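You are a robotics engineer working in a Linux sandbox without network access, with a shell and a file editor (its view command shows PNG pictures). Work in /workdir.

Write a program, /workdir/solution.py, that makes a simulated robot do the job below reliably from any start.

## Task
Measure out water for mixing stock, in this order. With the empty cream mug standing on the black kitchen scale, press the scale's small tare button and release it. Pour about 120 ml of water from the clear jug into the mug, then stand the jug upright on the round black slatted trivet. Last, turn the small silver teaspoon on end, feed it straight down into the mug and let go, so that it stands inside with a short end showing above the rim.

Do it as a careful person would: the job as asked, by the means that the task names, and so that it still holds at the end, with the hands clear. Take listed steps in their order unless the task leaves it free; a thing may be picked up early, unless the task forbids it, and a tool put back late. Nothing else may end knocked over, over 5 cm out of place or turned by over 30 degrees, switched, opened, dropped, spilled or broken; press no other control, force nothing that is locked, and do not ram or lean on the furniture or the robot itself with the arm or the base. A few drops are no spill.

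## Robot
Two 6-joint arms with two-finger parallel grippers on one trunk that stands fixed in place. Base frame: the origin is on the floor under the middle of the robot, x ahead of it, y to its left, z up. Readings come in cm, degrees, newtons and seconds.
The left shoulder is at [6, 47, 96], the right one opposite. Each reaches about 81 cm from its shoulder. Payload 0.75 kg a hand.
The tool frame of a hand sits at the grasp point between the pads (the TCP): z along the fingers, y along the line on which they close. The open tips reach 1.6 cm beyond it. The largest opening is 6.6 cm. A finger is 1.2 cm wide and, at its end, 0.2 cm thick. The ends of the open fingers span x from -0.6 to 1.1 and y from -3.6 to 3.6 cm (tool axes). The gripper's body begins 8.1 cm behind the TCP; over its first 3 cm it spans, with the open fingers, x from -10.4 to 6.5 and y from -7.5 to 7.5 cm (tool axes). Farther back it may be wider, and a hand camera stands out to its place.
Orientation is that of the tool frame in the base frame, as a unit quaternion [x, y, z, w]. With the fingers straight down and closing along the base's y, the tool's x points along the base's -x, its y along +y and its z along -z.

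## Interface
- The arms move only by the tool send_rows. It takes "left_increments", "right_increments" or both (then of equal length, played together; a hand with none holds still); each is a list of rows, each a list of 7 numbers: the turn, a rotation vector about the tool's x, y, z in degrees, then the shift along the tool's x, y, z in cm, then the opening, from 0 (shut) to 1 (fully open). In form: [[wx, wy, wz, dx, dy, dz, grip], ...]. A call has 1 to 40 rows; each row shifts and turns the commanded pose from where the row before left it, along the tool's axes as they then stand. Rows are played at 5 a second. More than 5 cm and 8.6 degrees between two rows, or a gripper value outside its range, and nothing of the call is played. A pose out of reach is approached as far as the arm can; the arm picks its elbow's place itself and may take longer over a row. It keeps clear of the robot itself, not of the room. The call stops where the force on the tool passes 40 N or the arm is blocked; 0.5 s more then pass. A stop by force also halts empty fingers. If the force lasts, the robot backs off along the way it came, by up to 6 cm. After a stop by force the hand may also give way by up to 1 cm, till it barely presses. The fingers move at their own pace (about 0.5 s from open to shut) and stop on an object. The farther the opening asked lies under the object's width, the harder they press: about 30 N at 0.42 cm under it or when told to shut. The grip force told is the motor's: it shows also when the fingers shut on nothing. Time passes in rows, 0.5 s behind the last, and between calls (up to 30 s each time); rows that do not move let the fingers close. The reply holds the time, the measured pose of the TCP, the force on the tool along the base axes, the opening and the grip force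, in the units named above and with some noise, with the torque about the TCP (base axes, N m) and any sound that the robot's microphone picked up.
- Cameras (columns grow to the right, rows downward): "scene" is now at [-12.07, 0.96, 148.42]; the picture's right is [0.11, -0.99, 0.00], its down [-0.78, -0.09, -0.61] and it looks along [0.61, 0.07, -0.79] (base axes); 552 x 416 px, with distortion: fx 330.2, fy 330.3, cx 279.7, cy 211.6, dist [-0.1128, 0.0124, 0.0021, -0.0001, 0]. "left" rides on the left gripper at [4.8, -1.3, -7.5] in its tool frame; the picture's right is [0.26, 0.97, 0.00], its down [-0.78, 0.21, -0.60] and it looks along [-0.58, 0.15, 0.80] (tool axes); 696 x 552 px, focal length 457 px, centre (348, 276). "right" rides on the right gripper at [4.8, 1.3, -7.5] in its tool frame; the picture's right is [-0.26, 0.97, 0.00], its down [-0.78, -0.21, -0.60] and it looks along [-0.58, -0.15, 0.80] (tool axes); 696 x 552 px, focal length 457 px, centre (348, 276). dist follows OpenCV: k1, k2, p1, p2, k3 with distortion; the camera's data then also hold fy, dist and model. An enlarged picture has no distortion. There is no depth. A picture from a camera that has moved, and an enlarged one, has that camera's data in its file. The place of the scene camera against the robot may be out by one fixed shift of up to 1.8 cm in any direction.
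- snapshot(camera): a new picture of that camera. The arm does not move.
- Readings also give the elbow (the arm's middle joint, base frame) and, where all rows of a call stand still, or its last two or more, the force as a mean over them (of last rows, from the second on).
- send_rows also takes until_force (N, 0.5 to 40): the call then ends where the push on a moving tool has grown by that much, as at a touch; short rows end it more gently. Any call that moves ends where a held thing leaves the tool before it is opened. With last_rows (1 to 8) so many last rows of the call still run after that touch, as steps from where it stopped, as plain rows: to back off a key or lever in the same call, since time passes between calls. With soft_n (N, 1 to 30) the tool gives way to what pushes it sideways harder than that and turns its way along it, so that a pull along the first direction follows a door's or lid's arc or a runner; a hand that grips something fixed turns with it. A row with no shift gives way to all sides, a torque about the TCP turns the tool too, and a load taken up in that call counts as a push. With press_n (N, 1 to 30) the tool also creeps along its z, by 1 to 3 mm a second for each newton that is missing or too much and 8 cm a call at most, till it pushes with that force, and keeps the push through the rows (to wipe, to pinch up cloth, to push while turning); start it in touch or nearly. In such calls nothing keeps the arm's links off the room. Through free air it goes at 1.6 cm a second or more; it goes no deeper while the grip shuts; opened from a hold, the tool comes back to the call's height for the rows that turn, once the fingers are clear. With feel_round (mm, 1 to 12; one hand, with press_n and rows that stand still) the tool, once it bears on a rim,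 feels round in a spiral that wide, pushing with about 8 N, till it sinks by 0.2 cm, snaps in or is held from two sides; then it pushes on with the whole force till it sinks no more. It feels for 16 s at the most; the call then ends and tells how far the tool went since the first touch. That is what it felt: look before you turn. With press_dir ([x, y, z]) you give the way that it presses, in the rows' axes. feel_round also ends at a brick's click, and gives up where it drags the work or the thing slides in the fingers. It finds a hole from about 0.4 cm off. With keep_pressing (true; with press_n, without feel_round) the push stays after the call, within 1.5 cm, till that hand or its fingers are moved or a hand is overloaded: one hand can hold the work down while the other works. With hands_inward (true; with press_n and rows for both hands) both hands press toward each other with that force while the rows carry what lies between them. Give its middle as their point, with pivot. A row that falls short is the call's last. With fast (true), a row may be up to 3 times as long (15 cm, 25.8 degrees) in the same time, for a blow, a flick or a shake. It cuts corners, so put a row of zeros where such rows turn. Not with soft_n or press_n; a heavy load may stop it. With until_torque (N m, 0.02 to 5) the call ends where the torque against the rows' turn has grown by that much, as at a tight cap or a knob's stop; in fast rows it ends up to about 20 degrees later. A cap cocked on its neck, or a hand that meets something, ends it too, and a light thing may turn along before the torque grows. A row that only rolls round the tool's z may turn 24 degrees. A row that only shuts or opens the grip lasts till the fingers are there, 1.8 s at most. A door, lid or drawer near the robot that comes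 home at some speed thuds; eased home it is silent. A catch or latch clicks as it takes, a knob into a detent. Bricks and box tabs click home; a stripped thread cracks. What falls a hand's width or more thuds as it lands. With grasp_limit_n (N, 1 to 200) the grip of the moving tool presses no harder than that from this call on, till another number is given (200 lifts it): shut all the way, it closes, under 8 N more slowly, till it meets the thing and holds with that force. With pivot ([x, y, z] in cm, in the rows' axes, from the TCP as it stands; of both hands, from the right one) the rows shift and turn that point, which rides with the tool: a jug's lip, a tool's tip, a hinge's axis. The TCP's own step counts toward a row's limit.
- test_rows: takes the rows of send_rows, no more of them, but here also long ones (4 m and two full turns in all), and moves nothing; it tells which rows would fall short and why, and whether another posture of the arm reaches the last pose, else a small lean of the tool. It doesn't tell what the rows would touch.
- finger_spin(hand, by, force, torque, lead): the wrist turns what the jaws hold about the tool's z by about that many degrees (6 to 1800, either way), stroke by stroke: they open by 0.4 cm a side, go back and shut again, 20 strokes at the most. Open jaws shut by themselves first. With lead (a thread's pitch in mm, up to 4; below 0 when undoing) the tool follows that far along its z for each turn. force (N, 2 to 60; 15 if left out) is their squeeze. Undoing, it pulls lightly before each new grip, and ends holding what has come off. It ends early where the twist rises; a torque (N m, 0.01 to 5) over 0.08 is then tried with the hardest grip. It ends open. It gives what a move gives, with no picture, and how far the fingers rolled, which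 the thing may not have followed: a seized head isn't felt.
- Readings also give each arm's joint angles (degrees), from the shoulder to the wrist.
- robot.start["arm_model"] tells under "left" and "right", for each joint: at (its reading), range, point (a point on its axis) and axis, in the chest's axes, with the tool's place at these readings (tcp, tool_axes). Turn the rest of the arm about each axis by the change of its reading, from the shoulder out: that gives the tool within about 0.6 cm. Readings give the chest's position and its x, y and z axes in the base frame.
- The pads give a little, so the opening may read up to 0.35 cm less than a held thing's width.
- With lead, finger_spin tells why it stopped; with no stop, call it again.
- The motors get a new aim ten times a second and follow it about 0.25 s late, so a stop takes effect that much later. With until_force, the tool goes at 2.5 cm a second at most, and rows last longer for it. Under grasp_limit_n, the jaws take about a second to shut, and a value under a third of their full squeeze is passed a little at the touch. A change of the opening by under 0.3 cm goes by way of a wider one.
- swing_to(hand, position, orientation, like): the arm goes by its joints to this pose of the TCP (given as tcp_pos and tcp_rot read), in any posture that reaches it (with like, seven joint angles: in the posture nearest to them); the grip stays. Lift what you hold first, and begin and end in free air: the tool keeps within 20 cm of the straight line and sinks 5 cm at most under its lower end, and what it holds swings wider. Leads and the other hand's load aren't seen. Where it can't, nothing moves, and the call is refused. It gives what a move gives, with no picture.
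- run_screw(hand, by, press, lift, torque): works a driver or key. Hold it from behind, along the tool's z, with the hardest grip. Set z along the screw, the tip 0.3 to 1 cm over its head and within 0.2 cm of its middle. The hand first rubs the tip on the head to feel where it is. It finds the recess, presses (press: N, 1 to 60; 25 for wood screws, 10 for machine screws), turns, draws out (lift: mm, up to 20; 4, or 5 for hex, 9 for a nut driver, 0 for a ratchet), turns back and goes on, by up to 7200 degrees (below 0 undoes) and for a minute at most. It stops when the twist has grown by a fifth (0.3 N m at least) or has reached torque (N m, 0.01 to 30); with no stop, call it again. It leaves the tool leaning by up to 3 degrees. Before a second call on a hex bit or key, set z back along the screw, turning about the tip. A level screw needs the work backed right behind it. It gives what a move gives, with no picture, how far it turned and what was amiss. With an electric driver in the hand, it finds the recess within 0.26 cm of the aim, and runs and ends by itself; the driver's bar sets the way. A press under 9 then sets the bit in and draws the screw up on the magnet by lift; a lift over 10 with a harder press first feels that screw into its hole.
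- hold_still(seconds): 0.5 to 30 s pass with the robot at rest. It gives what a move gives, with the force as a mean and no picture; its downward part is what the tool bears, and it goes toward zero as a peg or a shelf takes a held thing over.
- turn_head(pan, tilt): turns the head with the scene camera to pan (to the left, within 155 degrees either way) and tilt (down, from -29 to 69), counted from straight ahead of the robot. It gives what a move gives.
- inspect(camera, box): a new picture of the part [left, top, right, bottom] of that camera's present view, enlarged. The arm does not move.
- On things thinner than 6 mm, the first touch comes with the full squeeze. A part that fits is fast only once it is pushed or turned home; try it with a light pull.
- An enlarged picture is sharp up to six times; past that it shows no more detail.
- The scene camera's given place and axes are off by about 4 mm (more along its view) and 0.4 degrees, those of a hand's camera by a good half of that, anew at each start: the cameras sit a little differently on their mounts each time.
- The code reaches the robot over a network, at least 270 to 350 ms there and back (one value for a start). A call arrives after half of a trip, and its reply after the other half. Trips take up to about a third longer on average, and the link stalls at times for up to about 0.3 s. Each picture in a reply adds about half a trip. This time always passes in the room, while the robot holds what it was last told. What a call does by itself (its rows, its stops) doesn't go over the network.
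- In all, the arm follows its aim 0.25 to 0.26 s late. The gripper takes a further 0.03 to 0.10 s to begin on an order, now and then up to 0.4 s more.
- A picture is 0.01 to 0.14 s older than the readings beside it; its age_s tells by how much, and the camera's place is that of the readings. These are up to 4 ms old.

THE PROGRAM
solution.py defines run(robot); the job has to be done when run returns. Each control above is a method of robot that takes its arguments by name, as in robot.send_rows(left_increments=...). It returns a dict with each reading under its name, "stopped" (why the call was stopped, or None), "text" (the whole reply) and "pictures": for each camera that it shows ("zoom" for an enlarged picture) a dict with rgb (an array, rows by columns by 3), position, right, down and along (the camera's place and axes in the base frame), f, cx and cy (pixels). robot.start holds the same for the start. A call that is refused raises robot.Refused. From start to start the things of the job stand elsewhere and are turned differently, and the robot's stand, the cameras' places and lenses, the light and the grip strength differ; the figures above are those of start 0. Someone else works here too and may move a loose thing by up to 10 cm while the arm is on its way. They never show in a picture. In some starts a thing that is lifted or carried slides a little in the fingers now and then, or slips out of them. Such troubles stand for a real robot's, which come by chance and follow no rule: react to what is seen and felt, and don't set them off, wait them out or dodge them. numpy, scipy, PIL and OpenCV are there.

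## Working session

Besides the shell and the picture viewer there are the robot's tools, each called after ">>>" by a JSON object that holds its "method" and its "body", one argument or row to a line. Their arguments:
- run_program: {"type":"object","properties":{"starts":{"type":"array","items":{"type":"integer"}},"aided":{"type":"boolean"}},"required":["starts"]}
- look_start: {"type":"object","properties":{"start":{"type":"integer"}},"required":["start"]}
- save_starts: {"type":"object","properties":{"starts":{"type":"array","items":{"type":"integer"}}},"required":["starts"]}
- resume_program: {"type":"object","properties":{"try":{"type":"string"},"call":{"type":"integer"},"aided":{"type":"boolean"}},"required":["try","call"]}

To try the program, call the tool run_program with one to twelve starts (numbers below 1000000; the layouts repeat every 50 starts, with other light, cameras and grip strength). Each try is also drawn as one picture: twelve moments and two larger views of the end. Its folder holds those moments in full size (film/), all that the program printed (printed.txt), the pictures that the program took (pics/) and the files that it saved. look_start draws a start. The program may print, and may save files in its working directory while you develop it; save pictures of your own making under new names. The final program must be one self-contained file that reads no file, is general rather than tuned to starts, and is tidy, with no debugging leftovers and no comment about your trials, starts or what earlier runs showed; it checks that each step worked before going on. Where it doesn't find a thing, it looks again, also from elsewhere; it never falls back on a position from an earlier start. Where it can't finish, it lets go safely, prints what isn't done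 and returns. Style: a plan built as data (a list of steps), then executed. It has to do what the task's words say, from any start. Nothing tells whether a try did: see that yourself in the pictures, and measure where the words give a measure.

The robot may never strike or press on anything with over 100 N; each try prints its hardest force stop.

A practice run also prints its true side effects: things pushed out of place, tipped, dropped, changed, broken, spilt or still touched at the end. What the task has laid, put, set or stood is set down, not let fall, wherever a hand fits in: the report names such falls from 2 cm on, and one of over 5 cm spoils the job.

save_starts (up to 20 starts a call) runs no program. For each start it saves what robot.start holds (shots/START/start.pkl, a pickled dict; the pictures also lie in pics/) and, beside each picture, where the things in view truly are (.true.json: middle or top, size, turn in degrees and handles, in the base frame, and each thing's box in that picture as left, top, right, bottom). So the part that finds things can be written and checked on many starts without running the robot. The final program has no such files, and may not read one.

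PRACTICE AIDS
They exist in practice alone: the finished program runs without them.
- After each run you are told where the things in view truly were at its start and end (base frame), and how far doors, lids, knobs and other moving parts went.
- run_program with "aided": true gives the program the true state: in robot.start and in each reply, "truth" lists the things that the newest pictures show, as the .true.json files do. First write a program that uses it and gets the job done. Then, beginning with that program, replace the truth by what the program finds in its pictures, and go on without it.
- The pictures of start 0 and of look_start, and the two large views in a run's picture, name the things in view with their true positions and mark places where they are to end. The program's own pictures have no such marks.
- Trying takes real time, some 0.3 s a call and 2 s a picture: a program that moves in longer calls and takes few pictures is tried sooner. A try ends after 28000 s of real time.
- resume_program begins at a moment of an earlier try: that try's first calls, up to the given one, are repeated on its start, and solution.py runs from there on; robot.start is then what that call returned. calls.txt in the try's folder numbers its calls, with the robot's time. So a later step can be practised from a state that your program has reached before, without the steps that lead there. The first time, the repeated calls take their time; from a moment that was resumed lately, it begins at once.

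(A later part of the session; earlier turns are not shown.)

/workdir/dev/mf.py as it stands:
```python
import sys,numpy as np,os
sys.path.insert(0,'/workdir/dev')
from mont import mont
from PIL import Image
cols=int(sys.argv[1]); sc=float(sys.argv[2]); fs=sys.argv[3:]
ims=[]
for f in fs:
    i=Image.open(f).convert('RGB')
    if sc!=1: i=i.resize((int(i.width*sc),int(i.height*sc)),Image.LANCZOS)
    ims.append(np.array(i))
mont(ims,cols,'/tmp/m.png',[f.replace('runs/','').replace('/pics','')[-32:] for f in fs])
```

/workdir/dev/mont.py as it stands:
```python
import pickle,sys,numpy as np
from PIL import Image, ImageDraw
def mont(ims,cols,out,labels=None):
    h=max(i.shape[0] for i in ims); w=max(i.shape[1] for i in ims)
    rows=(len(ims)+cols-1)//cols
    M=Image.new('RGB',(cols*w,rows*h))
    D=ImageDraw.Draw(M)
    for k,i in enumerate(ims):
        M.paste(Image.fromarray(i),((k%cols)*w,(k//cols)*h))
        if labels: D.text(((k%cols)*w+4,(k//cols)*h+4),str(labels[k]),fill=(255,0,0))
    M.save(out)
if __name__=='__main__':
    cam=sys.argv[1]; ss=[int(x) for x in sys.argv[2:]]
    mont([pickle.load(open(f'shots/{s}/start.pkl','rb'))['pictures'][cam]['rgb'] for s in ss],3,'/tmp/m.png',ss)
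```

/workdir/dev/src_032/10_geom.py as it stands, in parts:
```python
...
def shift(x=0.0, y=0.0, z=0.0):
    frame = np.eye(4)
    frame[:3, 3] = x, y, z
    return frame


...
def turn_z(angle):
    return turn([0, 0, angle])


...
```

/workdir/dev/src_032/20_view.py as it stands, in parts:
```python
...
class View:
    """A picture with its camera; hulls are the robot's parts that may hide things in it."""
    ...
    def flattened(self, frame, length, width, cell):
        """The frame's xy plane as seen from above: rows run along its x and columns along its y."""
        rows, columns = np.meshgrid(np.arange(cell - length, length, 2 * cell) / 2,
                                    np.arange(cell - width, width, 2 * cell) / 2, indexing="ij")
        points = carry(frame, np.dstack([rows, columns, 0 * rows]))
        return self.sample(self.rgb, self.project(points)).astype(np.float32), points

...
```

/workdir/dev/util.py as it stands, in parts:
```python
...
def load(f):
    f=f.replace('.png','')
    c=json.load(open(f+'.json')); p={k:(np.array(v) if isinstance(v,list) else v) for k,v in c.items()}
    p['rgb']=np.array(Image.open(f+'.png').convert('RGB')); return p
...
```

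```bash
cd /workdir; grep -E "trivet" runs/034_start107/log.txt | cut -c1-170; grep -h "fit.* trivet" runs/032_start*/log.txt | awk '{print $5}' | sort | uniq -c | head -40; ls runs/034_start107 | tr '\n' ' '; ls runs/033_start64 | tr '\n' ' '
```

```text
[ 11 101.1] fit#3 trivet m=0.66 at [ 58.8 -22.8  85. ] yaw -17 lean 0 moved [ 0.8 -0.8  0. ] [0. 0. 0.]  | trivet:[58.0, -22.4, 85.9] yaw 82.0 tilt 0 z [85.0, 86.8]
[169 246.9] fit#39 trivet m=0.63 at [ 58.8 -22.8  85. ] yaw -17 lean 0 moved [-0.  0.  0.] [0. 0. 0.]  | trivet:[58.0, -22.4, 85.9] yaw 82.0 tilt 0 z [85.0, 86.8]
[177 268.5] fit#41 trivet m=0.35 at [ 58.  -22.5  85. ] yaw -17 lean 0 moved [-0.8  0.2  0. ] [0. 0. 0.]  | trivet:[58.0, -22.5, 85.9] yaw 82.0 tilt 6 z [83.9, 88.0]
[180 272.0] fit#42 trivet m=0.34 at [ 58.  -22.6  85. ] yaw -18 lean 0 moved [-1.   0.4  0. ] [0. 0. 0.]  | trivet:[58.0, -22.5, 85.9] yaw 82.0 tilt 6 z [83.9, 88.0]
[181 272.0] fit#43 trivet m=0.20 at [45.2  7.2 85. ] yaw 7 lean 0 moved [0.2 0.2 0. ] [0. 0. 0.]  | trivet:[58.0, -22.5, 85.9] yaw 82.0 tilt 6 z [83.9, 88.0]
[182 272.0] fit#44 trivet m=0.33 at [ 59.7 -23.   85. ] yaw -20 lean 0 moved [-2.3  4.   0. ] [0. 0. 0.]  | trivet:[58.0, -22.5, 85.9] yaw 82.0 tilt 6 z [83.9, 88.0]
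[183 272.0] fit#45 trivet m=0.09 at [70.6 -5.9 85. ] yaw -4 lean 0 moved [-0.4  0.1  0. ] [0. 0. 0.]  | trivet:[58.0, -22.5, 85.9] yaw 82.0 tilt 6 z [83.9, 88.0]
[184 272.0] fit#46 trivet m=0.10 at [41.5 19.4 85. ] yaw 20 lean 0 moved [-0.5 -0.6  0. ] [0. 0. 0.]  | trivet:[58.0, -22.5, 85.9] yaw 82.0 tilt 6 z [83.9, 88.0]
[187 278.1] fit#47 trivet m=0.39 at [ 58.4 -22.7  85. ] yaw -20 lean 0 moved [-0.6  0.3  0. ] [0. 0. 0.]  | trivet:[58.0, -22.5, 85.9] yaw 82.0 tilt 6 z [83.9, 88.0]
[188 278.1] fit#48 trivet m=0.19 at [45.5  6.4 85. ] yaw 5 lean 0 moved [ 0.5 -0.6  0. ] [0. 0. 0.]  | trivet:[58.0, -22.5, 85.9] yaw 82.0 tilt 6 z [83.9, 88.0]
[189 278.1] fit#49 trivet m=0.21 at [70.6 41.3 85. ] yaw 24 lean 0 moved [1.6 3.3 0. ] [0. 0. 0.]  | trivet:[58.0, -22.5, 85.9] yaw 82.0 tilt 6 z [83.9, 88.0]
[190 278.1] fit#50 trivet m=0.34 at [ 60.1 -23.2  85. ] yaw -22 lean 0 moved [-1.9  4.8  0. ] [0. 0. 0.]  | trivet:[58.0, -22.5, 85.9] yaw 82.0 tilt 6 z [83.9, 88.0]
[191 278.1] fit#51 trivet m=0.08 at [41.8 19.3 85. ] yaw 18 lean 0 moved [-0.2 -0.7  0. ] [0. 0. 0.]  | trivet:[58.0, -22.5, 85.9] yaw 82.0 tilt 6 z [83.9, 88.0]
[194 284.3] fit#52 trivet m=0.33 at [ 58.8 -22.7  85. ] yaw -17 lean 0 moved [0.8 0.3 0. ] [0. 0. 0.]  | trivet:[58.0, -22.5, 85.9] yaw 82.0 tilt 6 z [83.9, 88.0]
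[195 284.3] fit#53 trivet m=0.30 at [ 59.5 -23.   85. ] yaw -18 lean 0 moved [-2.5  4.   0. ] [0. 0. 0.]  | trivet:[58.0, -22.5, 85.9] yaw 82.0 tilt 6 z [83.9, 88.0]
[196 284.3] fit#54 trivet m=0.15 at [64.8  3.4 85. ] yaw 4 lean 0 moved [-1.2  0.4  0. ] [0. 0. 0.]  | trivet:[58.0, -22.5, 85.9] yaw 82.0 tilt 6 z [83.9, 88.0]
[197 284.3] fit#55 trivet m=0.11 at [40.7 19.8 85. ] yaw 22 lean 0 moved [-0.3 -0.2  0. ] [0. 0. 0.]  | trivet:[58.0, -22.5, 85.9] yaw 82.0 tilt 6 z [83.9, 88.0]
[198 284.3] fit#56 trivet m=0.17 at [45.   7.2 85. ] yaw 9 lean 0 moved [0.  0.2 0. ] [0. 0. 0.]  | trivet:[58.0, -22.5, 85.9] yaw 82.0 tilt 6 z [83.9, 88.0]
      2 m=0.57
      3 m=0.59
      1 m=0.60
      2 m=0.61
      1 m=0.62
      5 m=0.63
      4 m=0.64
      4 m=0.65
      2 m=0.66
      2 m=0.67
      1 m=0.68
      1 m=0.69
      1 m=0.70
      1 m=0.71
      1 m=0.73
     12 trivet
calls.txt film film.png fit000_panel.jpg fit001_mug.jpg fit002_jug.jpg fit003_trivet.jpg fit004_jug.jpg fit005_jug.jpg fit006_jug.jpg fit007_jug.jpg fit008_panel.jpg fit009_mug.jpg fit010_mug.jpg fit011_jug.jpg fit012_jug.jpg fit013_mug.jpg fit014_jug.jpg fit015_jug.jpg fit016_mug.jpg fit017_jug.jpg fit018_jug.jpg fit019_mug.jpg fit020_jug.jpg fit021_jug.jpg fit022_mug.jpg fit023_jug.jpg fit024_jug.jpg fit025_mug.jpg fit026_jug.jpg fit027_jug.jpg fit028_mug.jpg fit029_jug.jpg fit030_jug.jpg fit031_mug.jpg fit032_jug.jpg fit033_jug.jpg fit034_mug.jpg fit035_jug.jpg fit036_jug.jpg fit037_jug.jpg fit038_jug.jpg fit039_trivet.jpg fit040_jug.jpg fit041_trivet.jpg fit042_trivet.jpg fit043_trivet.jpg fit044_trivet.jpg fit045_trivet.jpg fit046_trivet.jpg fit047_trivet.jpg fit048_trivet.jpg fit049_trivet.jpg fit050_trivet.jpg fit051_trivet.jpg fit052_trivet.jpg fit053_trivet.jpg fit054_trivet.jpg fit055_trivet.jpg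 fit056_trivet.jpg log.txt p000_0.jpg p001_0.jpg p002_0.jpg p003_8.jpg p004_9.jpg p005_10.jpg p006_13.jpg p007_19.jpg p008_25.jpg p009_29.jpg p010_32.jpg p011_39.jpg p012_43.jpg p013_47.jpg p014_51.jpg p015_53.jpg p016_56.jpg p017_58.jpg p018_64.jpg p019_74.jpg p020_80.jpg p021_85.jpg p022_88.jpg p023_91.jpg p024_93.jpg p025_94.jpg p026_96.jpg p027_98.jpg p028_99.jpg p029_96.jpg p030_100.jpg p031_103.jpg p032_106.jpg p033_109.jpg p034_111.jpg p035_112.jpg p036_114.jpg p037_115.jpg p038_115.jpg p039_115.jpg p040_117.jpg p041_117.jpg p042_117.jpg p043_118.jpg p044_back.jpg p045_held.jpg p046_119.jpg p047_away.jpg pics printed.txt solution.py calls.txt film film.png fit000_panel.jpg fit001_mug.jpg fit002_jug.jpg fit003_trivet.jpg fit004_jug.jpg fit005_jug.jpg fit006_jug.jpg fit007_jug.jpg fit008_panel.jpg fit009_mug.jpg fit010_mug.jpg fit011_jug.jpg fit012_jug.jpg fit013_mug.jpg fit014_jug.jpg fit015_jug.jpg fit016_mug.jpg fit017_jug.jpg fit018_jug.jpg fit019_mug.jpg fit020_jug.jpg fit021_jug.jpg fit022_mug.jpg fit023_jug.jpg fit024_jug.jpg fit025_mug.jpg fit026_jug.jpg fit027_jug.jpg fit028_mug.jpg fit029_jug.jpg fit030_jug.jpg fit031_mug.jpg fit032_jug.jpg fit033_jug.jpg fit034_mug.jpg fit035_jug.jpg fit036_jug.jpg fit037_mug.jpg fit038_jug.jpg fit039_jug.jpg fit040_jug.jpg fit041_jug.jpg fit042_trivet.jpg fit043_jug.jpg fit044_jug.jpg fit045_trivet.jpg fit046_jug.jpg fit047_trivet.jpg fit048_panel.jpg fit049_mug.jpg fits.pkl log.txt p000_0.jpg p001_0.jpg p002_0.jpg p003_0.jpg p004_11.jpg p005_15.jpg p006_18.jpg p007_28.jpg p008_36.jpg p009_41.jpg p010_45.jpg p011_48.jpg p012_51.jpg p013_54.jpg p014_56.jpg p015_60.jpg p016_63.jpg p017_65.jpg p018_69.jpg p019_76.jpg p020_81.jpg p021_85.jpg p022_87.jpg p023_89.jpg p024_90.jpg p025_93.jpg p026_96.jpg p027_99.jpg p028_101.jpg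 p029_102.jpg p030_99.jpg p031_100.jpg p032_102.jpg p033_103.jpg p034_104.jpg p035_106.jpg p036_107.jpg p037_109.jpg p038_110.jpg p039_112.jpg p040_117.jpg p041_back.jpg p042_held.jpg p043_123.jpg p044_away.jpg pics printed.txt solution.py 
```

```bash
cd /workdir; sed -n '/fit#38/,/fit#41/p' runs/034_start107/log.txt | cut -c1-260; python3 dev/mf.py 2 1.0 runs/034_start107/fit038_jug.jpg runs/034_start107/fit039_trivet.jpg runs/034_start107/fit040_jug.jpg runs/034_start107/fit047_trivet.jpg; grep -h "fit.* trivet" runs/*/log.txt | grep -v "tilt 0" | grep -v "^.*| $" | cut -c1-200 | awk -F'|' '{print $2}' | sort | uniq -c
```

```text
[168 246.9] fit#38 jug m=0.70 at [ 57.8 -22.6  91. ] yaw -100 lean 2 moved [-0.4 -0.2  0.3] [-1.2 -0.5  0. ] ctr [ 57.7 -24.4  98.2] | water jug:[57.7, -24.3, 97.8] yaw -100.0 tilt 2 z [90.3, 105.4]
[169 246.9] fit#39 trivet m=0.63 at [ 58.8 -22.8  85. ] yaw -17 lean 0 moved [-0.  0.  0.] [0. 0. 0.]  | trivet:[58.0, -22.4, 85.9] yaw 82.0 tilt 0 z [85.0, 86.8]
[170 251.2]   right rows 5 pos [59.07, -32.64, 97.53] F [-9.1, -3.5, 1.5] w 0.4 q [26.4, 20.2, 0.0, 113.9, -129.2, 43.8, 150.4]  
[171 252.8]   right rows 4 pos [59.23, -32.6, 96.75] F [0.3, -2.0, 5.5] w 0.4 q [26.5, 21.8, 0.0, 113.9, -130.8, 45.7, 153.4]  
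[172 257.7]   right rows 20 pos [59.24, -32.61, 96.65] F [-2.0, -2.8, 5.1] w 0.4 q [26.5, 22.0, 0.0, 113.9, -131.1, 46.1, 154.2]  
[173 259.4]   right rows 3 pos [59.18, -32.49, 96.65] F [-5.0, -5.1, 5.4] w 2.98 q [26.6, 22.1, 0.0, 113.9, -131.0, 46.2, 154.4]  
[174 261.7]   right rows 7 pos [50.55, -31.2, 99.49] F [12.2, 6.9, -6.2] w 2.98 q [36.0, 8.4, 0.0, 127.9, -120.4, 51.2, 148.8]  
[175 268.5]   right rows 30 pos [27.69, -45.23, 116.83] F [2.3, 0.9, -7.6] w 2.98 q [4.0, -22.9, 0.0, 91.7, 0.8, 111.2, 4.4]  
[176 268.5] fit#40 jug m=0.39 at [ 60.  -23.7  86.8] yaw -105 lean 0 moved [0.  0.1 0. ] [0.  0.  0.5] ctr [ 59.5 -25.3  94. ] | water jug:[59.1, -25.1, 93.9] yaw -102.0 tilt 6 z [85.6, 102.1]
[177 268.5] fit#41 trivet m=0.35 at [ 58.  -22.5  85. ] yaw -17 lean 0 moved [-0.8  0.2  0. ] [0. 0. 0.]  | trivet:[58.0, -22.5, 85.9] yaw 82.0 tilt 6 z [83.9, 88.0]
     16  trivet:[58.0, -22.5, 85.9] yaw 82.0 tilt 6 z [83.9, 88.0]
```

View /tmp/m.png

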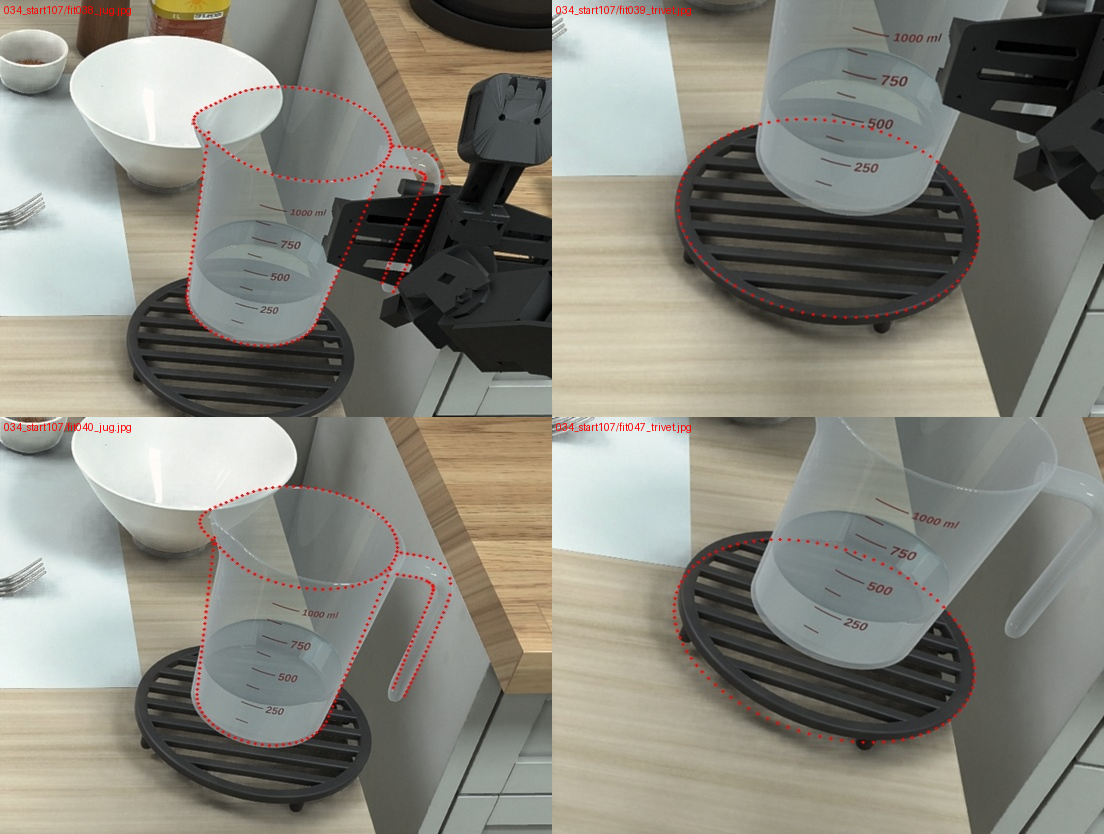

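```bash
cd /workdir; python3 - <<'P'
import glob,json
rows=[]
for d in sorted(glob.glob('shots/*'),key=lambda s:int(s.split('/')[-1])):
    n=int(d.split('/')[-1])
    if n>=50: continue
    fs=glob.glob(d+'/**/*scene*.true.json',recursive=True)
    if not fs: continue
    t=json.load(open(fs[0]))
    t=t if isinstance(t,list) else t.get('things',t)
    for x in t:
        if x['name']=='trivet': rows.append((n,x['centre'],x.get('yaw'),x.get('tilt')))
for r in sorted(rows,key=lambda r:r[1][1]): print(r)
P
ls shots | wc -l; ls shots/7 shots/7/pics; ls runs/034_start107/pics | head -20
```

```text
(29, [51.5, -28.3, 85.9], 177.0, 0)
(34, [58.4, -27.8, 85.9], -166.0, 0)
(32, [51.2, -25.5, 85.9], -161.0, 0)
(36, [59.5, -25.4, 85.9], 66.0, 0)
(21, [65.7, -25.3, 85.9], -107.0, 0)
(31, [61.9, -25.3, 85.9], 157.0, 0)
(37, [65.0, -25.3, 85.9], -2.0, 0)
(13, [58.4, -25.0, 85.9], -170.0, 0)
(4, [64.4, -24.9, 85.9], 173.0, 0)
(3, [55.5, -24.8, 85.9], -103.0, 0)
(11, [59.7, -23.0, 85.9], 115.0, 0)
(7, [58.0, -22.4, 85.9], 82.0, 0)
(8, [63.0, -21.7, 85.9], 17.0, 0)
(10, [51.7, -20.7, 85.9], -32.0, 0)
(12, [54.3, -20.6, 85.9], -4.0, 0)
(16, [56.5, -20.5, 85.9], 108.0, 0)
(18, [54.8, -20.4, 85.9], -2.0, 0)
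(22, [56.4, -20.2, 85.9], -102.0, 0)
(5, [68.4, -20.1, 85.9], -88.0, 0)
(28, [61.6, -20.1, 85.9], 170.0, 0)
(23, [55.7, -19.9, 85.9], 166.0, 0)
(2, [59.8, -19.2, 85.9], 44.0, 0)
(30, [66.7, -19.0, 85.9], 148.0, 0)
(1, [54.0, -18.9, 85.9], 10.0, 0)
(33, [52.3, -18.5, 85.9], 99.0, 0)
(15, [56.5, -18.3, 85.9], -60.0, 0)
(19, [56.2, -17.2, 85.9], 94.0, 0)
(17, [57.0, -16.9, 85.9], -77.0, 0)
(35, [58.9, -16.2, 85.9], 25.0, 0)
(9, [54.4, -15.7, 85.9], 173.0, 0)
(0, [52.1, -15.5, 85.9], 69.0, 0)
(27, [56.3, -14.7, 85.9], 172.0, 0)
(25, [59.5, -14.6, 85.9], 82.0, 0)
(20, [59.3, -13.0, 85.9], 178.0, 0)
(24, [60.3, -12.9, 85.9], -170.0, 0)
(38, [64.3, -12.5, 85.9], -72.0, 0)
(39, [57.8, -12.3, 85.9], 178.0, 0)
(6, [63.6, -11.0, 85.9], 172.0, 0)
(26, [66.9, -8.2, 85.9], 173.0, 0)
(14, [62.5, -0.4, 85.9], -101.0, 0)
40
shots/7:
pics
start.pkl

shots/7/pics:
000_left.json
000_left.png
000_left.true.json
000_right.json
000_right.png
000_right.true.json
000_scene.json
000_scene.png
000_scene.true.json
056_zoom.json
056_zoom.png
060_scene.json
060_scene.png
061_zoom.json
061_zoom.png
062_zoom.json
062_zoom.png
064_scene.json
064_scene.png
065_zoom.json
065_zoom.png
067_scene.json
067_scene.png
068_zoom.json
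068_zoom.png
072_right.json
072_right.png
075_right.json
075_right.png
```

View /workdir/runs/034_start107/film.png

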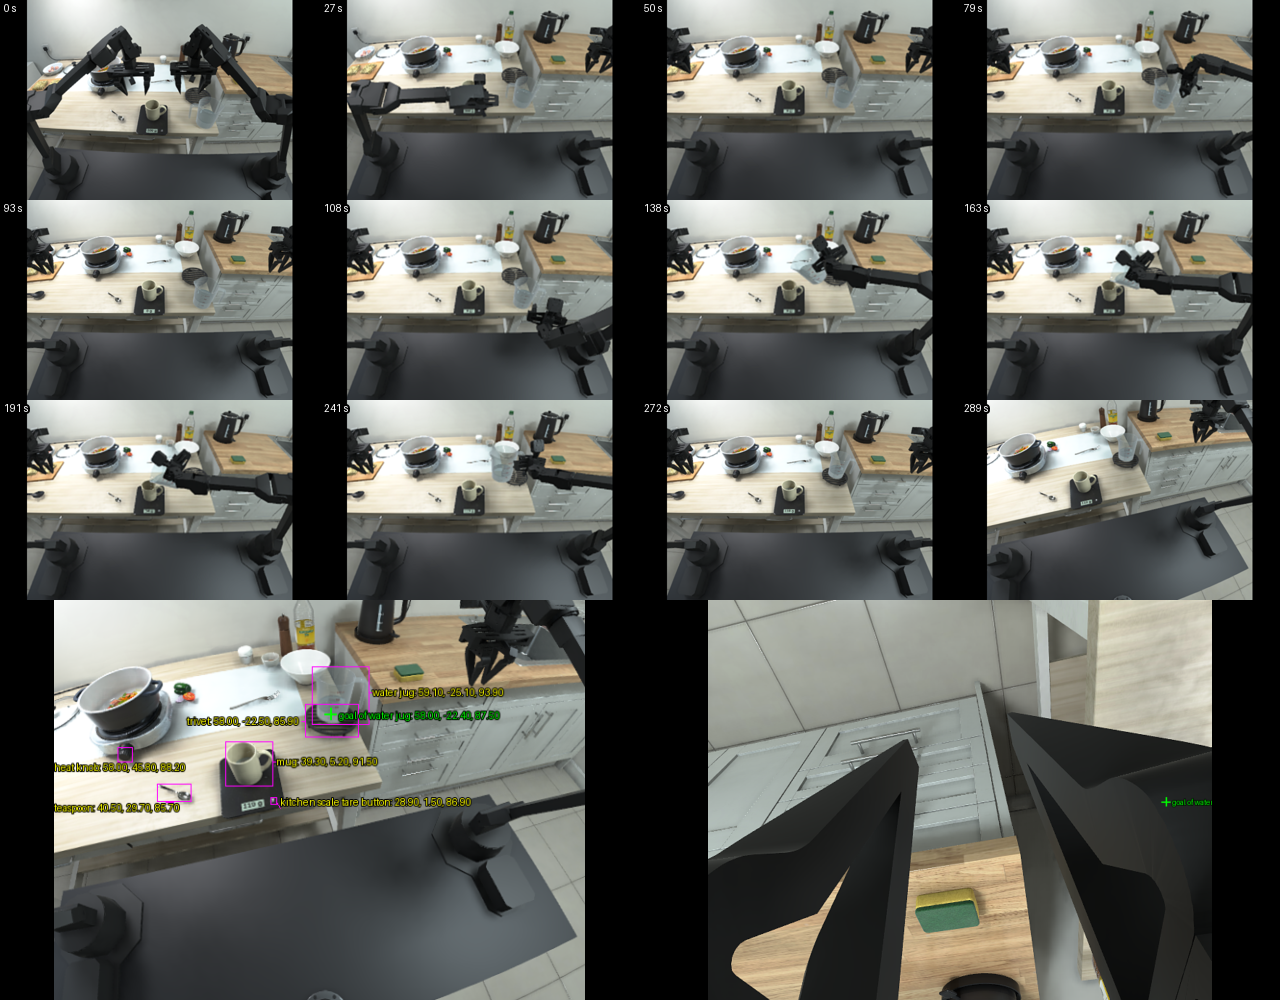

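```bash
cd /workdir; cat > dev/t13.py <<'P'
import glob,json,pickle,sys,cv2,numpy as np
sys.path.insert(0,'dev')
from mont import mont
src='\n'.join(open(f).read() for f in sorted(glob.glob('src/*.py'))); exec(src)
rows=[]
for n in range(40):
    d=f'shots/{n}'
    t=json.load(open(d+'/pics/000_scene.true.json'))
    t=t if isinstance(t,list) else t.get('things',t)
    T={x['name']:x for x in t}
    s=T['kitchen scale']; tr=T['trivet']; k=T.get('heat knob'); j=T['water jug']
    rows.append((round(tr['centre'][1]-s['centre'][1],1),n,tr['centre'][:2],tr['yaw'],s['centre'][:2],s['yaw'],k and k['centre'][:2],round(j['centre'][1]-s['centre'][1],1)))
for r in sorted(rows): print(r)
ims=[];names=[]
for r in sorted(rows)[:12]:
    st=pickle.load(open(f'shots/{r[1]}/start.pkl','rb'))
    v=View(st['pictures']['scene'])
    im,_=v.flattened(shift(r[4][0]+12,r[4][1]-27,85)@turn_z(180),60,50,0.16)
    ims.append(im.astype(np.uint8)[...,::-1].copy()); names.append(str(r[1]))
mont(ims,4,'/tmp/m.png',names)
P
python3 dev/t13.py
```

```text
(-33.6, 32, [51.2, -25.5], -161.0, [34.0, 8.1], -90.0, None, -24.9)
(-33.5, 34, [58.4, -27.8], -166.0, [34.0, 5.7], -90.0, [48.0, 35.8], -20.8)
(-31.0, 15, [56.5, -18.3], -60.0, [39.0, 12.7], -90.0, None, -25.2)
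(-30.5, 29, [51.5, -28.3], 177.0, [34.0, 2.2], -90.0, [48.0, 35.8], -21.3)
(-30.0, 5, [68.4, -20.1], -88.0, [44.0, 9.9], -90.0, None, -23.1)
(-29.4, 7, [58.0, -22.4], 82.0, [37.5, 7.0], -90.0, None, -28.7)
(-29.4, 30, [66.7, -19.0], 148.0, [44.0, 10.4], -90.0, None, -23.7)
(-29.3, 36, [59.5, -25.4], 66.0, [39.0, 3.9], -90.0, [53.0, 35.8], -23.6)
(-29.0, 21, [65.7, -25.3], -107.0, [44.0, 3.7], -90.0, None, -28.1)
(-28.7, 8, [63.0, -21.7], 17.0, [38.2, 7.0], -90.0, None, -28.6)
(-28.5, 20, [59.3, -13.0], 178.0, [39.0, 15.5], -90.0, None, -29.6)
(-27.4, 4, [64.4, -24.9], 173.0, [44.0, 2.5], -90.0, None, -23.4)
(-27.3, 37, [65.0, -25.3], -2.0, [41.1, 2.0], -90.0, [58.0, 40.8], -19.7)
(-27.0, 13, [58.4, -25.0], -170.0, [40.4, 2.0], -90.0, None, -29.5)
(-26.9, 23, [55.7, -19.9], 166.0, [33.2, 7.0], -90.0, None, -25.9)
(-26.0, 3, [55.5, -24.8], -103.0, [39.0, 1.2], -90.0, [53.0, 35.8], -27.3)
(-26.0, 39, [57.8, -12.3], 178.0, [34.0, 13.7], -90.0, [48.0, 45.8], -31.9)
(-25.9, 0, [52.1, -15.5], 69.0, [34.0, 10.4], -90.0, [48.0, 40.8], -30.6)
(-25.7, 2, [59.8, -19.2], 44.0, [39.0, 6.5], -90.0, None, -26.2)
(-25.3, 1, [54.0, -18.9], 10.0, [34.0, 6.4], -90.0, None, -25.0)
(-25.3, 27, [56.3, -14.7], 172.0, [39.0, 10.6], -90.0, None, -21.3)
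(-25.2, 17, [57.0, -16.9], -77.0, [39.0, 8.3], -90.0, [53.0, 40.8], -20.4)
(-24.2, 11, [59.7, -23.0], 115.0, [39.0, 1.2], -90.0, [53.0, 30.8], -21.3)
(-24.2, 19, [56.2, -17.2], 94.0, [32.2, 7.0], -90.0, None, -26.3)
(-23.7, 9, [54.4, -15.7], 173.0, [39.0, 8.0], -90.0, None, -30.6)
(-22.9, 35, [58.9, -16.2], 25.0, [39.0, 6.7], -90.0, [53.0, 35.8], -31.0)
(-22.7, 10, [51.7, -20.7], -32.0, [32.2, 2.0], -90.0, None, -20.6)
(-22.5, 6, [63.6, -11.0], 172.0, [44.0, 11.5], -90.0, None, -32.3)
(-22.5, 31, [61.9, -25.3], 157.0, [39.0, -2.8], -90.0, [53.0, 30.8], -33.0)
(-22.4, 18, [54.8, -20.4], -2.0, [35.2, 2.0], -90.0, None, -20.8)
(-22.2, 22, [56.4, -20.2], -102.0, [35.0, 2.0], -90.0, None, -21.1)
(-22.0, 38, [64.3, -12.5], -72.0, [44.0, 9.5], -90.0, None, -23.6)
(-21.3, 16, [56.5, -20.5], 108.0, [39.0, 0.8], -90.0, [53.0, 30.8], -29.6)
(-20.9, 24, [60.3, -12.9], -170.0, [39.0, 8.0], -90.0, [53.0, 40.8], -25.2)
(-20.5, 33, [52.3, -18.5], 99.0, [30.4, 2.0], -90.0, None, -17.6)
(-19.8, 12, [54.3, -20.6], -4.0, [39.0, -0.8], -90.0, [53.0, 40.8], -25.6)
(-19.6, 28, [61.6, -20.1], 170.0, [39.0, -0.5], -90.0, [53.0, 30.8], -23.7)
(-16.6, 25, [59.5, -14.6], 82.0, [36.3, 2.0], -90.0, None, -21.1)
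(-15.6, 26, [66.9, -8.2], 173.0, [44.0, 7.4], -90.0, None, -31.4)
(-7.4, 14, [62.5, -0.4], -101.0, [39.0, 7.0], -90.0, [53.0, 35.8], -29.0)
```

View /tmp/m.png

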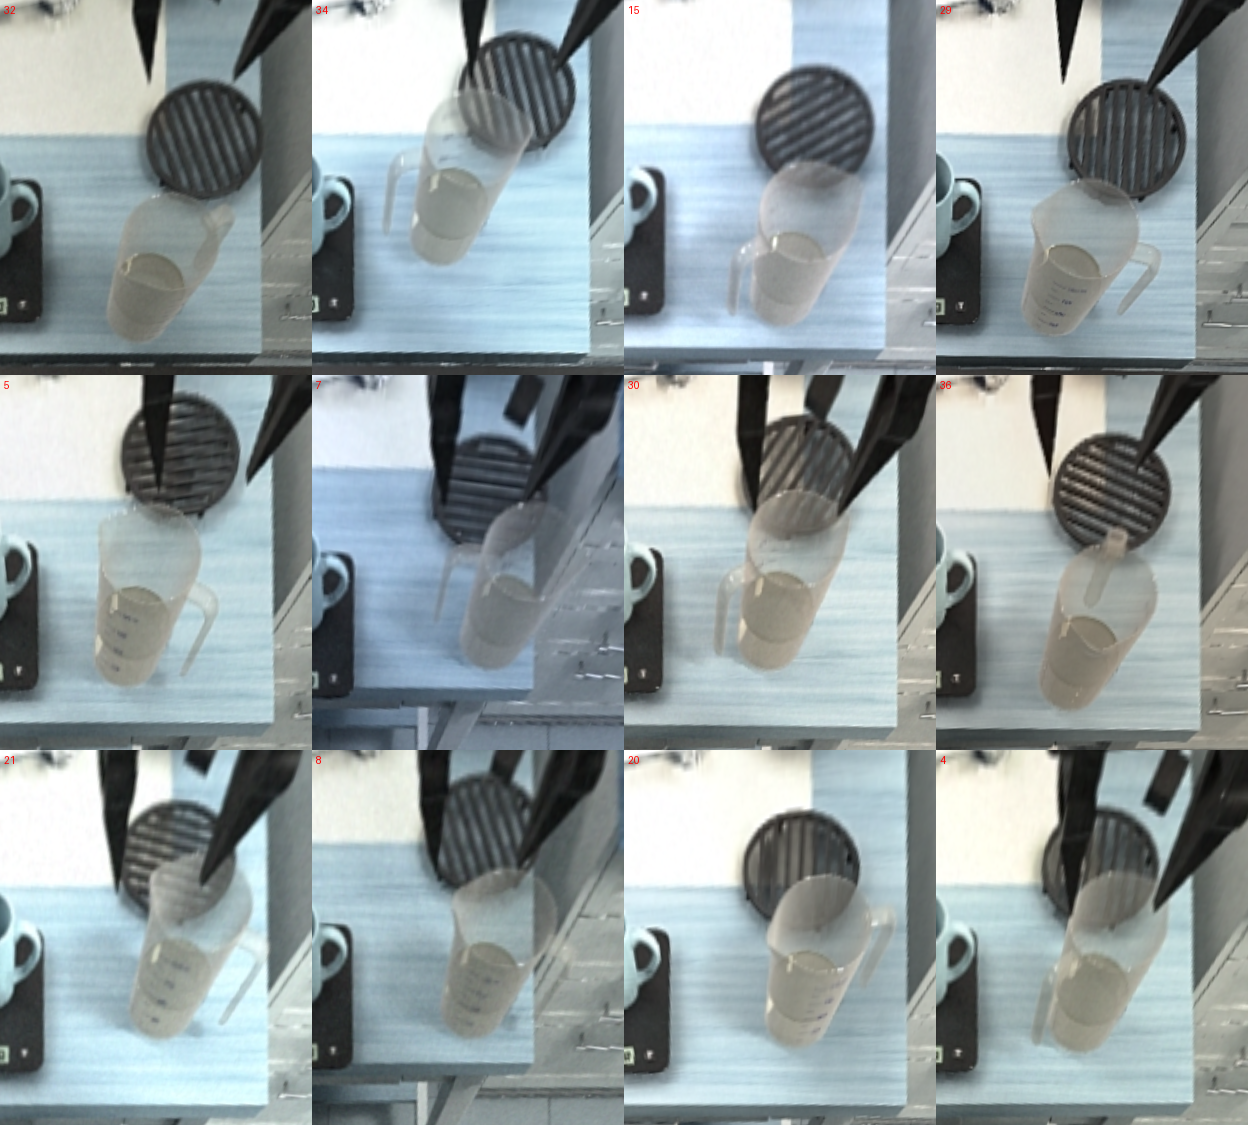

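```bash
cd /workdir; cat > dev/t14.py <<'P'
import glob,pickle,sys,numpy as np
out=[]
for r in sys.argv[1:]:
  for d in sorted(glob.glob(f'runs/{r}_start*')):
    try: F=pickle.load(open(d+'/fits.pkl','rb'))
    except Exception: continue
    T=F[-1]['T']; j=T['water jug']; t=T['trivet']
    a=np.radians(j['yaw']); ax=np.array(j['centre'][:2])-1.65*np.array([np.cos(a),np.sin(a)])
    tf=[f for f in F if f['nm']=='trivet']
    e=tf[-2]['frame'][:2,3]-t['centre'][:2]
    o=ax-t['centre'][:2]; out.append(o)
    print(d[5:],'off',o.round(1),'trivet est err',e.round(1),'tilt',j['tilt'],t['tilt'],'m',round(tf[-1]['match'],2))
print(np.mean(out,0),np.std(out,0))
P
python3 dev/t14.py 029 030 032; python3 dev/mf.py 6 0.38 $(ls runs/033_start64/p0*.jpg | sed -n '3,8p;12p;16p;20p;24p;28,31p;36,45p')
```

```text
030_start25 off [0.8 0.1] trivet est err [-0.  -0.5] tilt 0 0 m 0.59
030_start29 off [ 0.7 -0.1] trivet est err [-1.  -0.5] tilt 0 0 m 0.68
030_start32 off [0.9 0. ] trivet est err [ 0.3 -0.3] tilt 0 0 m 0.6
030_start35 off [0.8 0. ] trivet est err [-0.3 -0.2] tilt 0 0 m 0.64
030_start36 off [0.6 0.2] trivet est err [-0.2  0.2] tilt 0 0 m 0.66
030_start37 off [1.9 0.1] trivet est err [ 1.4 -0.5] tilt 0 0 m 0.47
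030_start39 off [1.  0.2] trivet est err [0.3 0.7] tilt 0 0 m 0.59
030_start52 off [0.6 0.5] trivet est err [0.2 0.5] tilt 0 0 m 0.65
030_start57 off [1.1 0.1] trivet est err [ 0.2 -0.3] tilt 0 0 m 0.65
030_start60 off [0.8 0. ] trivet est err [0.1 0.1] tilt 0 0 m 0.63
030_start68 off [1.1 0.1] trivet est err [0.2 0.4] tilt 0 0 m 0.63
030_start72 off [0.2 0.2] trivet est err [0.8 0.1] tilt 0 0 m 0.64
032_start107 off [1.3 0. ] trivet est err [ 0.8 -0.4] tilt 0 0 m 0.65
032_start118 off [1.3 0. ] trivet est err [-0.1  0.3] tilt 0 0 m 0.65
032_start53 off [1.1 0.4] trivet est err [ 0.8 -0.4] tilt 0 0 m 0.64
032_start56 off [0.4 0.5] trivet est err [-1.2  0.4] tilt 0 0 m 0.59
032_start59 off [1.2 0.5] trivet est err [ 0.4 -0.2] tilt 0 0 m 0.62
032_start64 off [0.9 0.4] trivet est err [1.4 0.1] tilt 0 0 m 0.64
032_start75 off [0.9 0.3] trivet est err [ 0.5 -0.1] tilt 0 0 m 0.57
032_start79 off [0.8 0.2] trivet est err [-0.1  0.6] tilt 0 0 m 0.65
032_start85 off [0.8 0.1] trivet est err [-0.2 -0.2] tilt 0 0 m 0.63
032_start86 off [1.3 0.2] trivet est err [ 0.5 -0.2] tilt 0 0 m 0.59
032_start87 off [ 1.5 -0.1] trivet est err [ 0.1 -0.5] tilt 0 0 m 0.63
032_start89 off [0.8 0.3] trivet est err [-0.5 -0.9] tilt 0 0 m 0.64
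[0.94100483 0.20937038] [0.345831   0.18775812]
```

View /tmp/m.png

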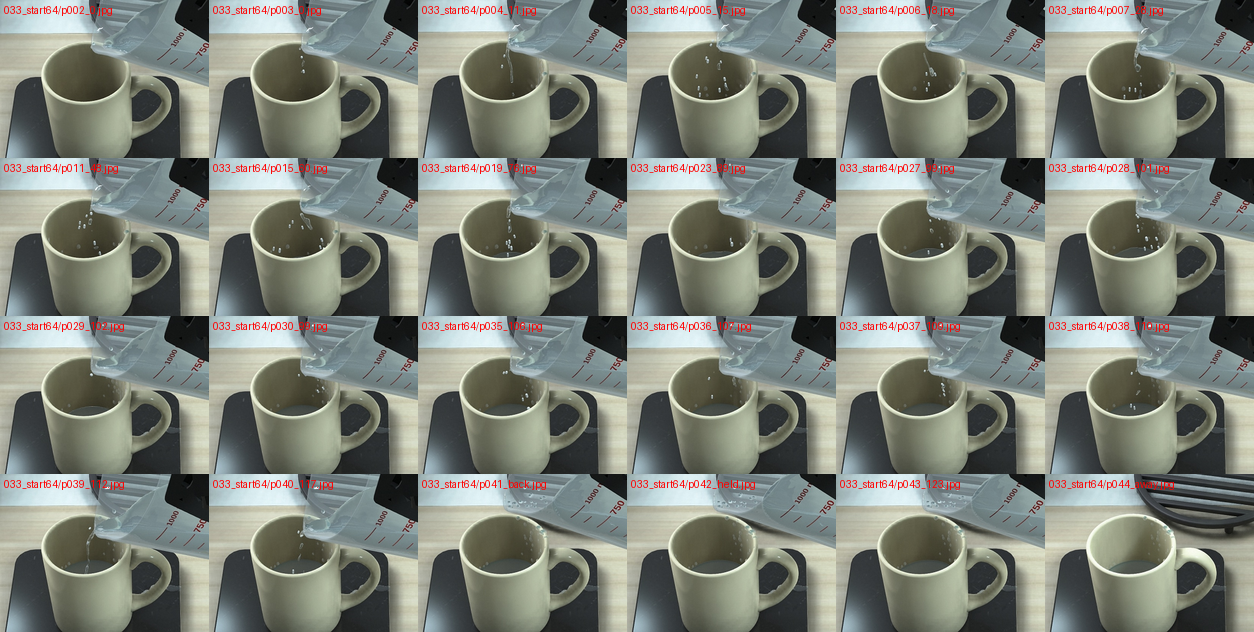

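```bash
cd /workdir; python3 dev/mf.py 3 0.75 $(ls runs/033_start64/p0*.jpg | sed -n '24,32p'); grep -E "weigh|rows|jug m" runs/033_start64/log.txt | sed -n '/weigh 0/,$p' | cut -c1-130 | awk '/weigh/{printf "%s@%s ", $NF, $(NF-2); next} /rows/{printf "\nROWS "; next} {print ""; print $0}' | tail -50
```

```text
ROWS 0@160.0] 
[ 55 160.0] fit#29 jug m=0.48 at [44.6 -9.1 96.6] yaw -80 lean 53 moved [-0.  0. -0.] [0.1 0.2 0. ] ctr [ 43.7  -4.4 102.3] | wate

[ 55 160.0] fit#30 jug m=0.48 at [44.6 -9.1 96.6] yaw -80 lean 53 moved [-0. -0. -0.] [0.1 0.2 0. ] ctr [ 43.7  -4.4 102.3] | wate

ROWS 0@164.9] 
[ 60 164.9] fit#32 jug m=0.46 at [44.5 -9.2 96.9] yaw -80 lean 54 moved [-0.1 -0.  -0.1] [-0.   0.1 -0. ] ctr [ 43.7  -4.4 102.5] 

[ 60 164.9] fit#33 jug m=0.46 at [44.5 -9.2 96.9] yaw -80 lean 54 moved [-0.1 -0.  -0. ] [-0.   0.1 -0.1] ctr [ 43.6  -4.4 102.5] 

ROWS 0@169.8] 
[ 65 169.8] fit#35 jug m=0.46 at [44.5 -9.2 96.7] yaw -80 lean 54 moved [0. 0. 0.] [-0.   0.1 -0. ] ctr [ 43.7  -4.3 102.3] | wate

[ 65 169.8] fit#36 jug m=0.46 at [44.6 -9.2 96.6] yaw -80 lean 54 moved [ 0.1  0.  -0. ] [-0.   0.1  0.1] ctr [ 43.8  -4.3 102.2] 

ROWS 0@174.6] 
[ 70 174.6] fit#38 jug m=0.41 at [44.6 -9.3 96.9] yaw -80 lean 55 moved [-0. -0. -0.] [0.1 0.1 0.2] ctr [ 43.7  -4.4 102.4] | wate

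[ 70 174.6] fit#39 jug m=0.41 at [44.6 -9.3 96.9] yaw -79 lean 55 moved [ 0. -0. -0.] [0.2 0.2 0.4] ctr [ 43.7  -4.4 102.4] | wate

ROWS 11@179.5] 15@179.5] 18@179.5] 
ROWS 28@184.0] 36@184.0] 41@184.0] 45@184.0] 48@184.0] 51@184.0] 54@184.0] 56@184.0] 
ROWS 60@194.5] 63@194.5] 65@194.5] 
ROWS 69@199.0] 76@199.0] 81@199.0] 85@199.0] 87@199.0] 89@199.0] 90@199.0] 
ROWS 93@208.1] 96@208.1] 99@208.1] 101@208.1] 102@208.1] 
ROWS 99@215.0] 100@215.0] 
ROWS 102@218.5] 103@218.5] 
ROWS 104@222.0] 106@222.0] 107@222.0] 
ROWS 109@226.4] 110@226.4] 
ROWS 112@229.8] 117@229.8] 
ROWS 123@236.8] 
ROWS 
ROWS 
[164 250.1] fit#40 jug m=0.62 at [64.3 -0.8 92.4] yaw -86 lean 2 moved [ 0.5 -0.6  1. ] [ 0.8  0.3 -1.3] ctr [64.3 -2.6 99.6] | wa

[164 250.1] fit#41 jug m=0.62 at [64.3 -0.8 92.4] yaw -86 lean 2 moved [ 0.4 -0.6  1. ] [ 0.9  0.2 -1.4] ctr [64.3 -2.6 99.6] | wa

ROWS 
[167 253.7] fit#43 jug m=0.64 at [64.  -0.7 90.3] yaw -85 lean 0 moved [-0.2 -0.   0.2] [-0.  -0.3  0.2] ctr [64.1 -2.3 97.5] | wa

[167 253.7] fit#44 jug m=0.64 at [63.9 -0.7 90.3] yaw -85 lean 0 moved [-0.3 -0.   0.2] [-0.  -0.3 -0. ] ctr [64.  -2.3 97.6] | wa

ROWS 
ROWS 
ROWS 
ROWS 
ROWS 
ROWS 
[175 276.3] fit#46 jug m=0.61 at [64.9  0.2 86.8] yaw -85 lean 0 moved [0. 0. 0.] [0.  0.  0.1] ctr [65.  -1.5 94. ] | water jug:[
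```

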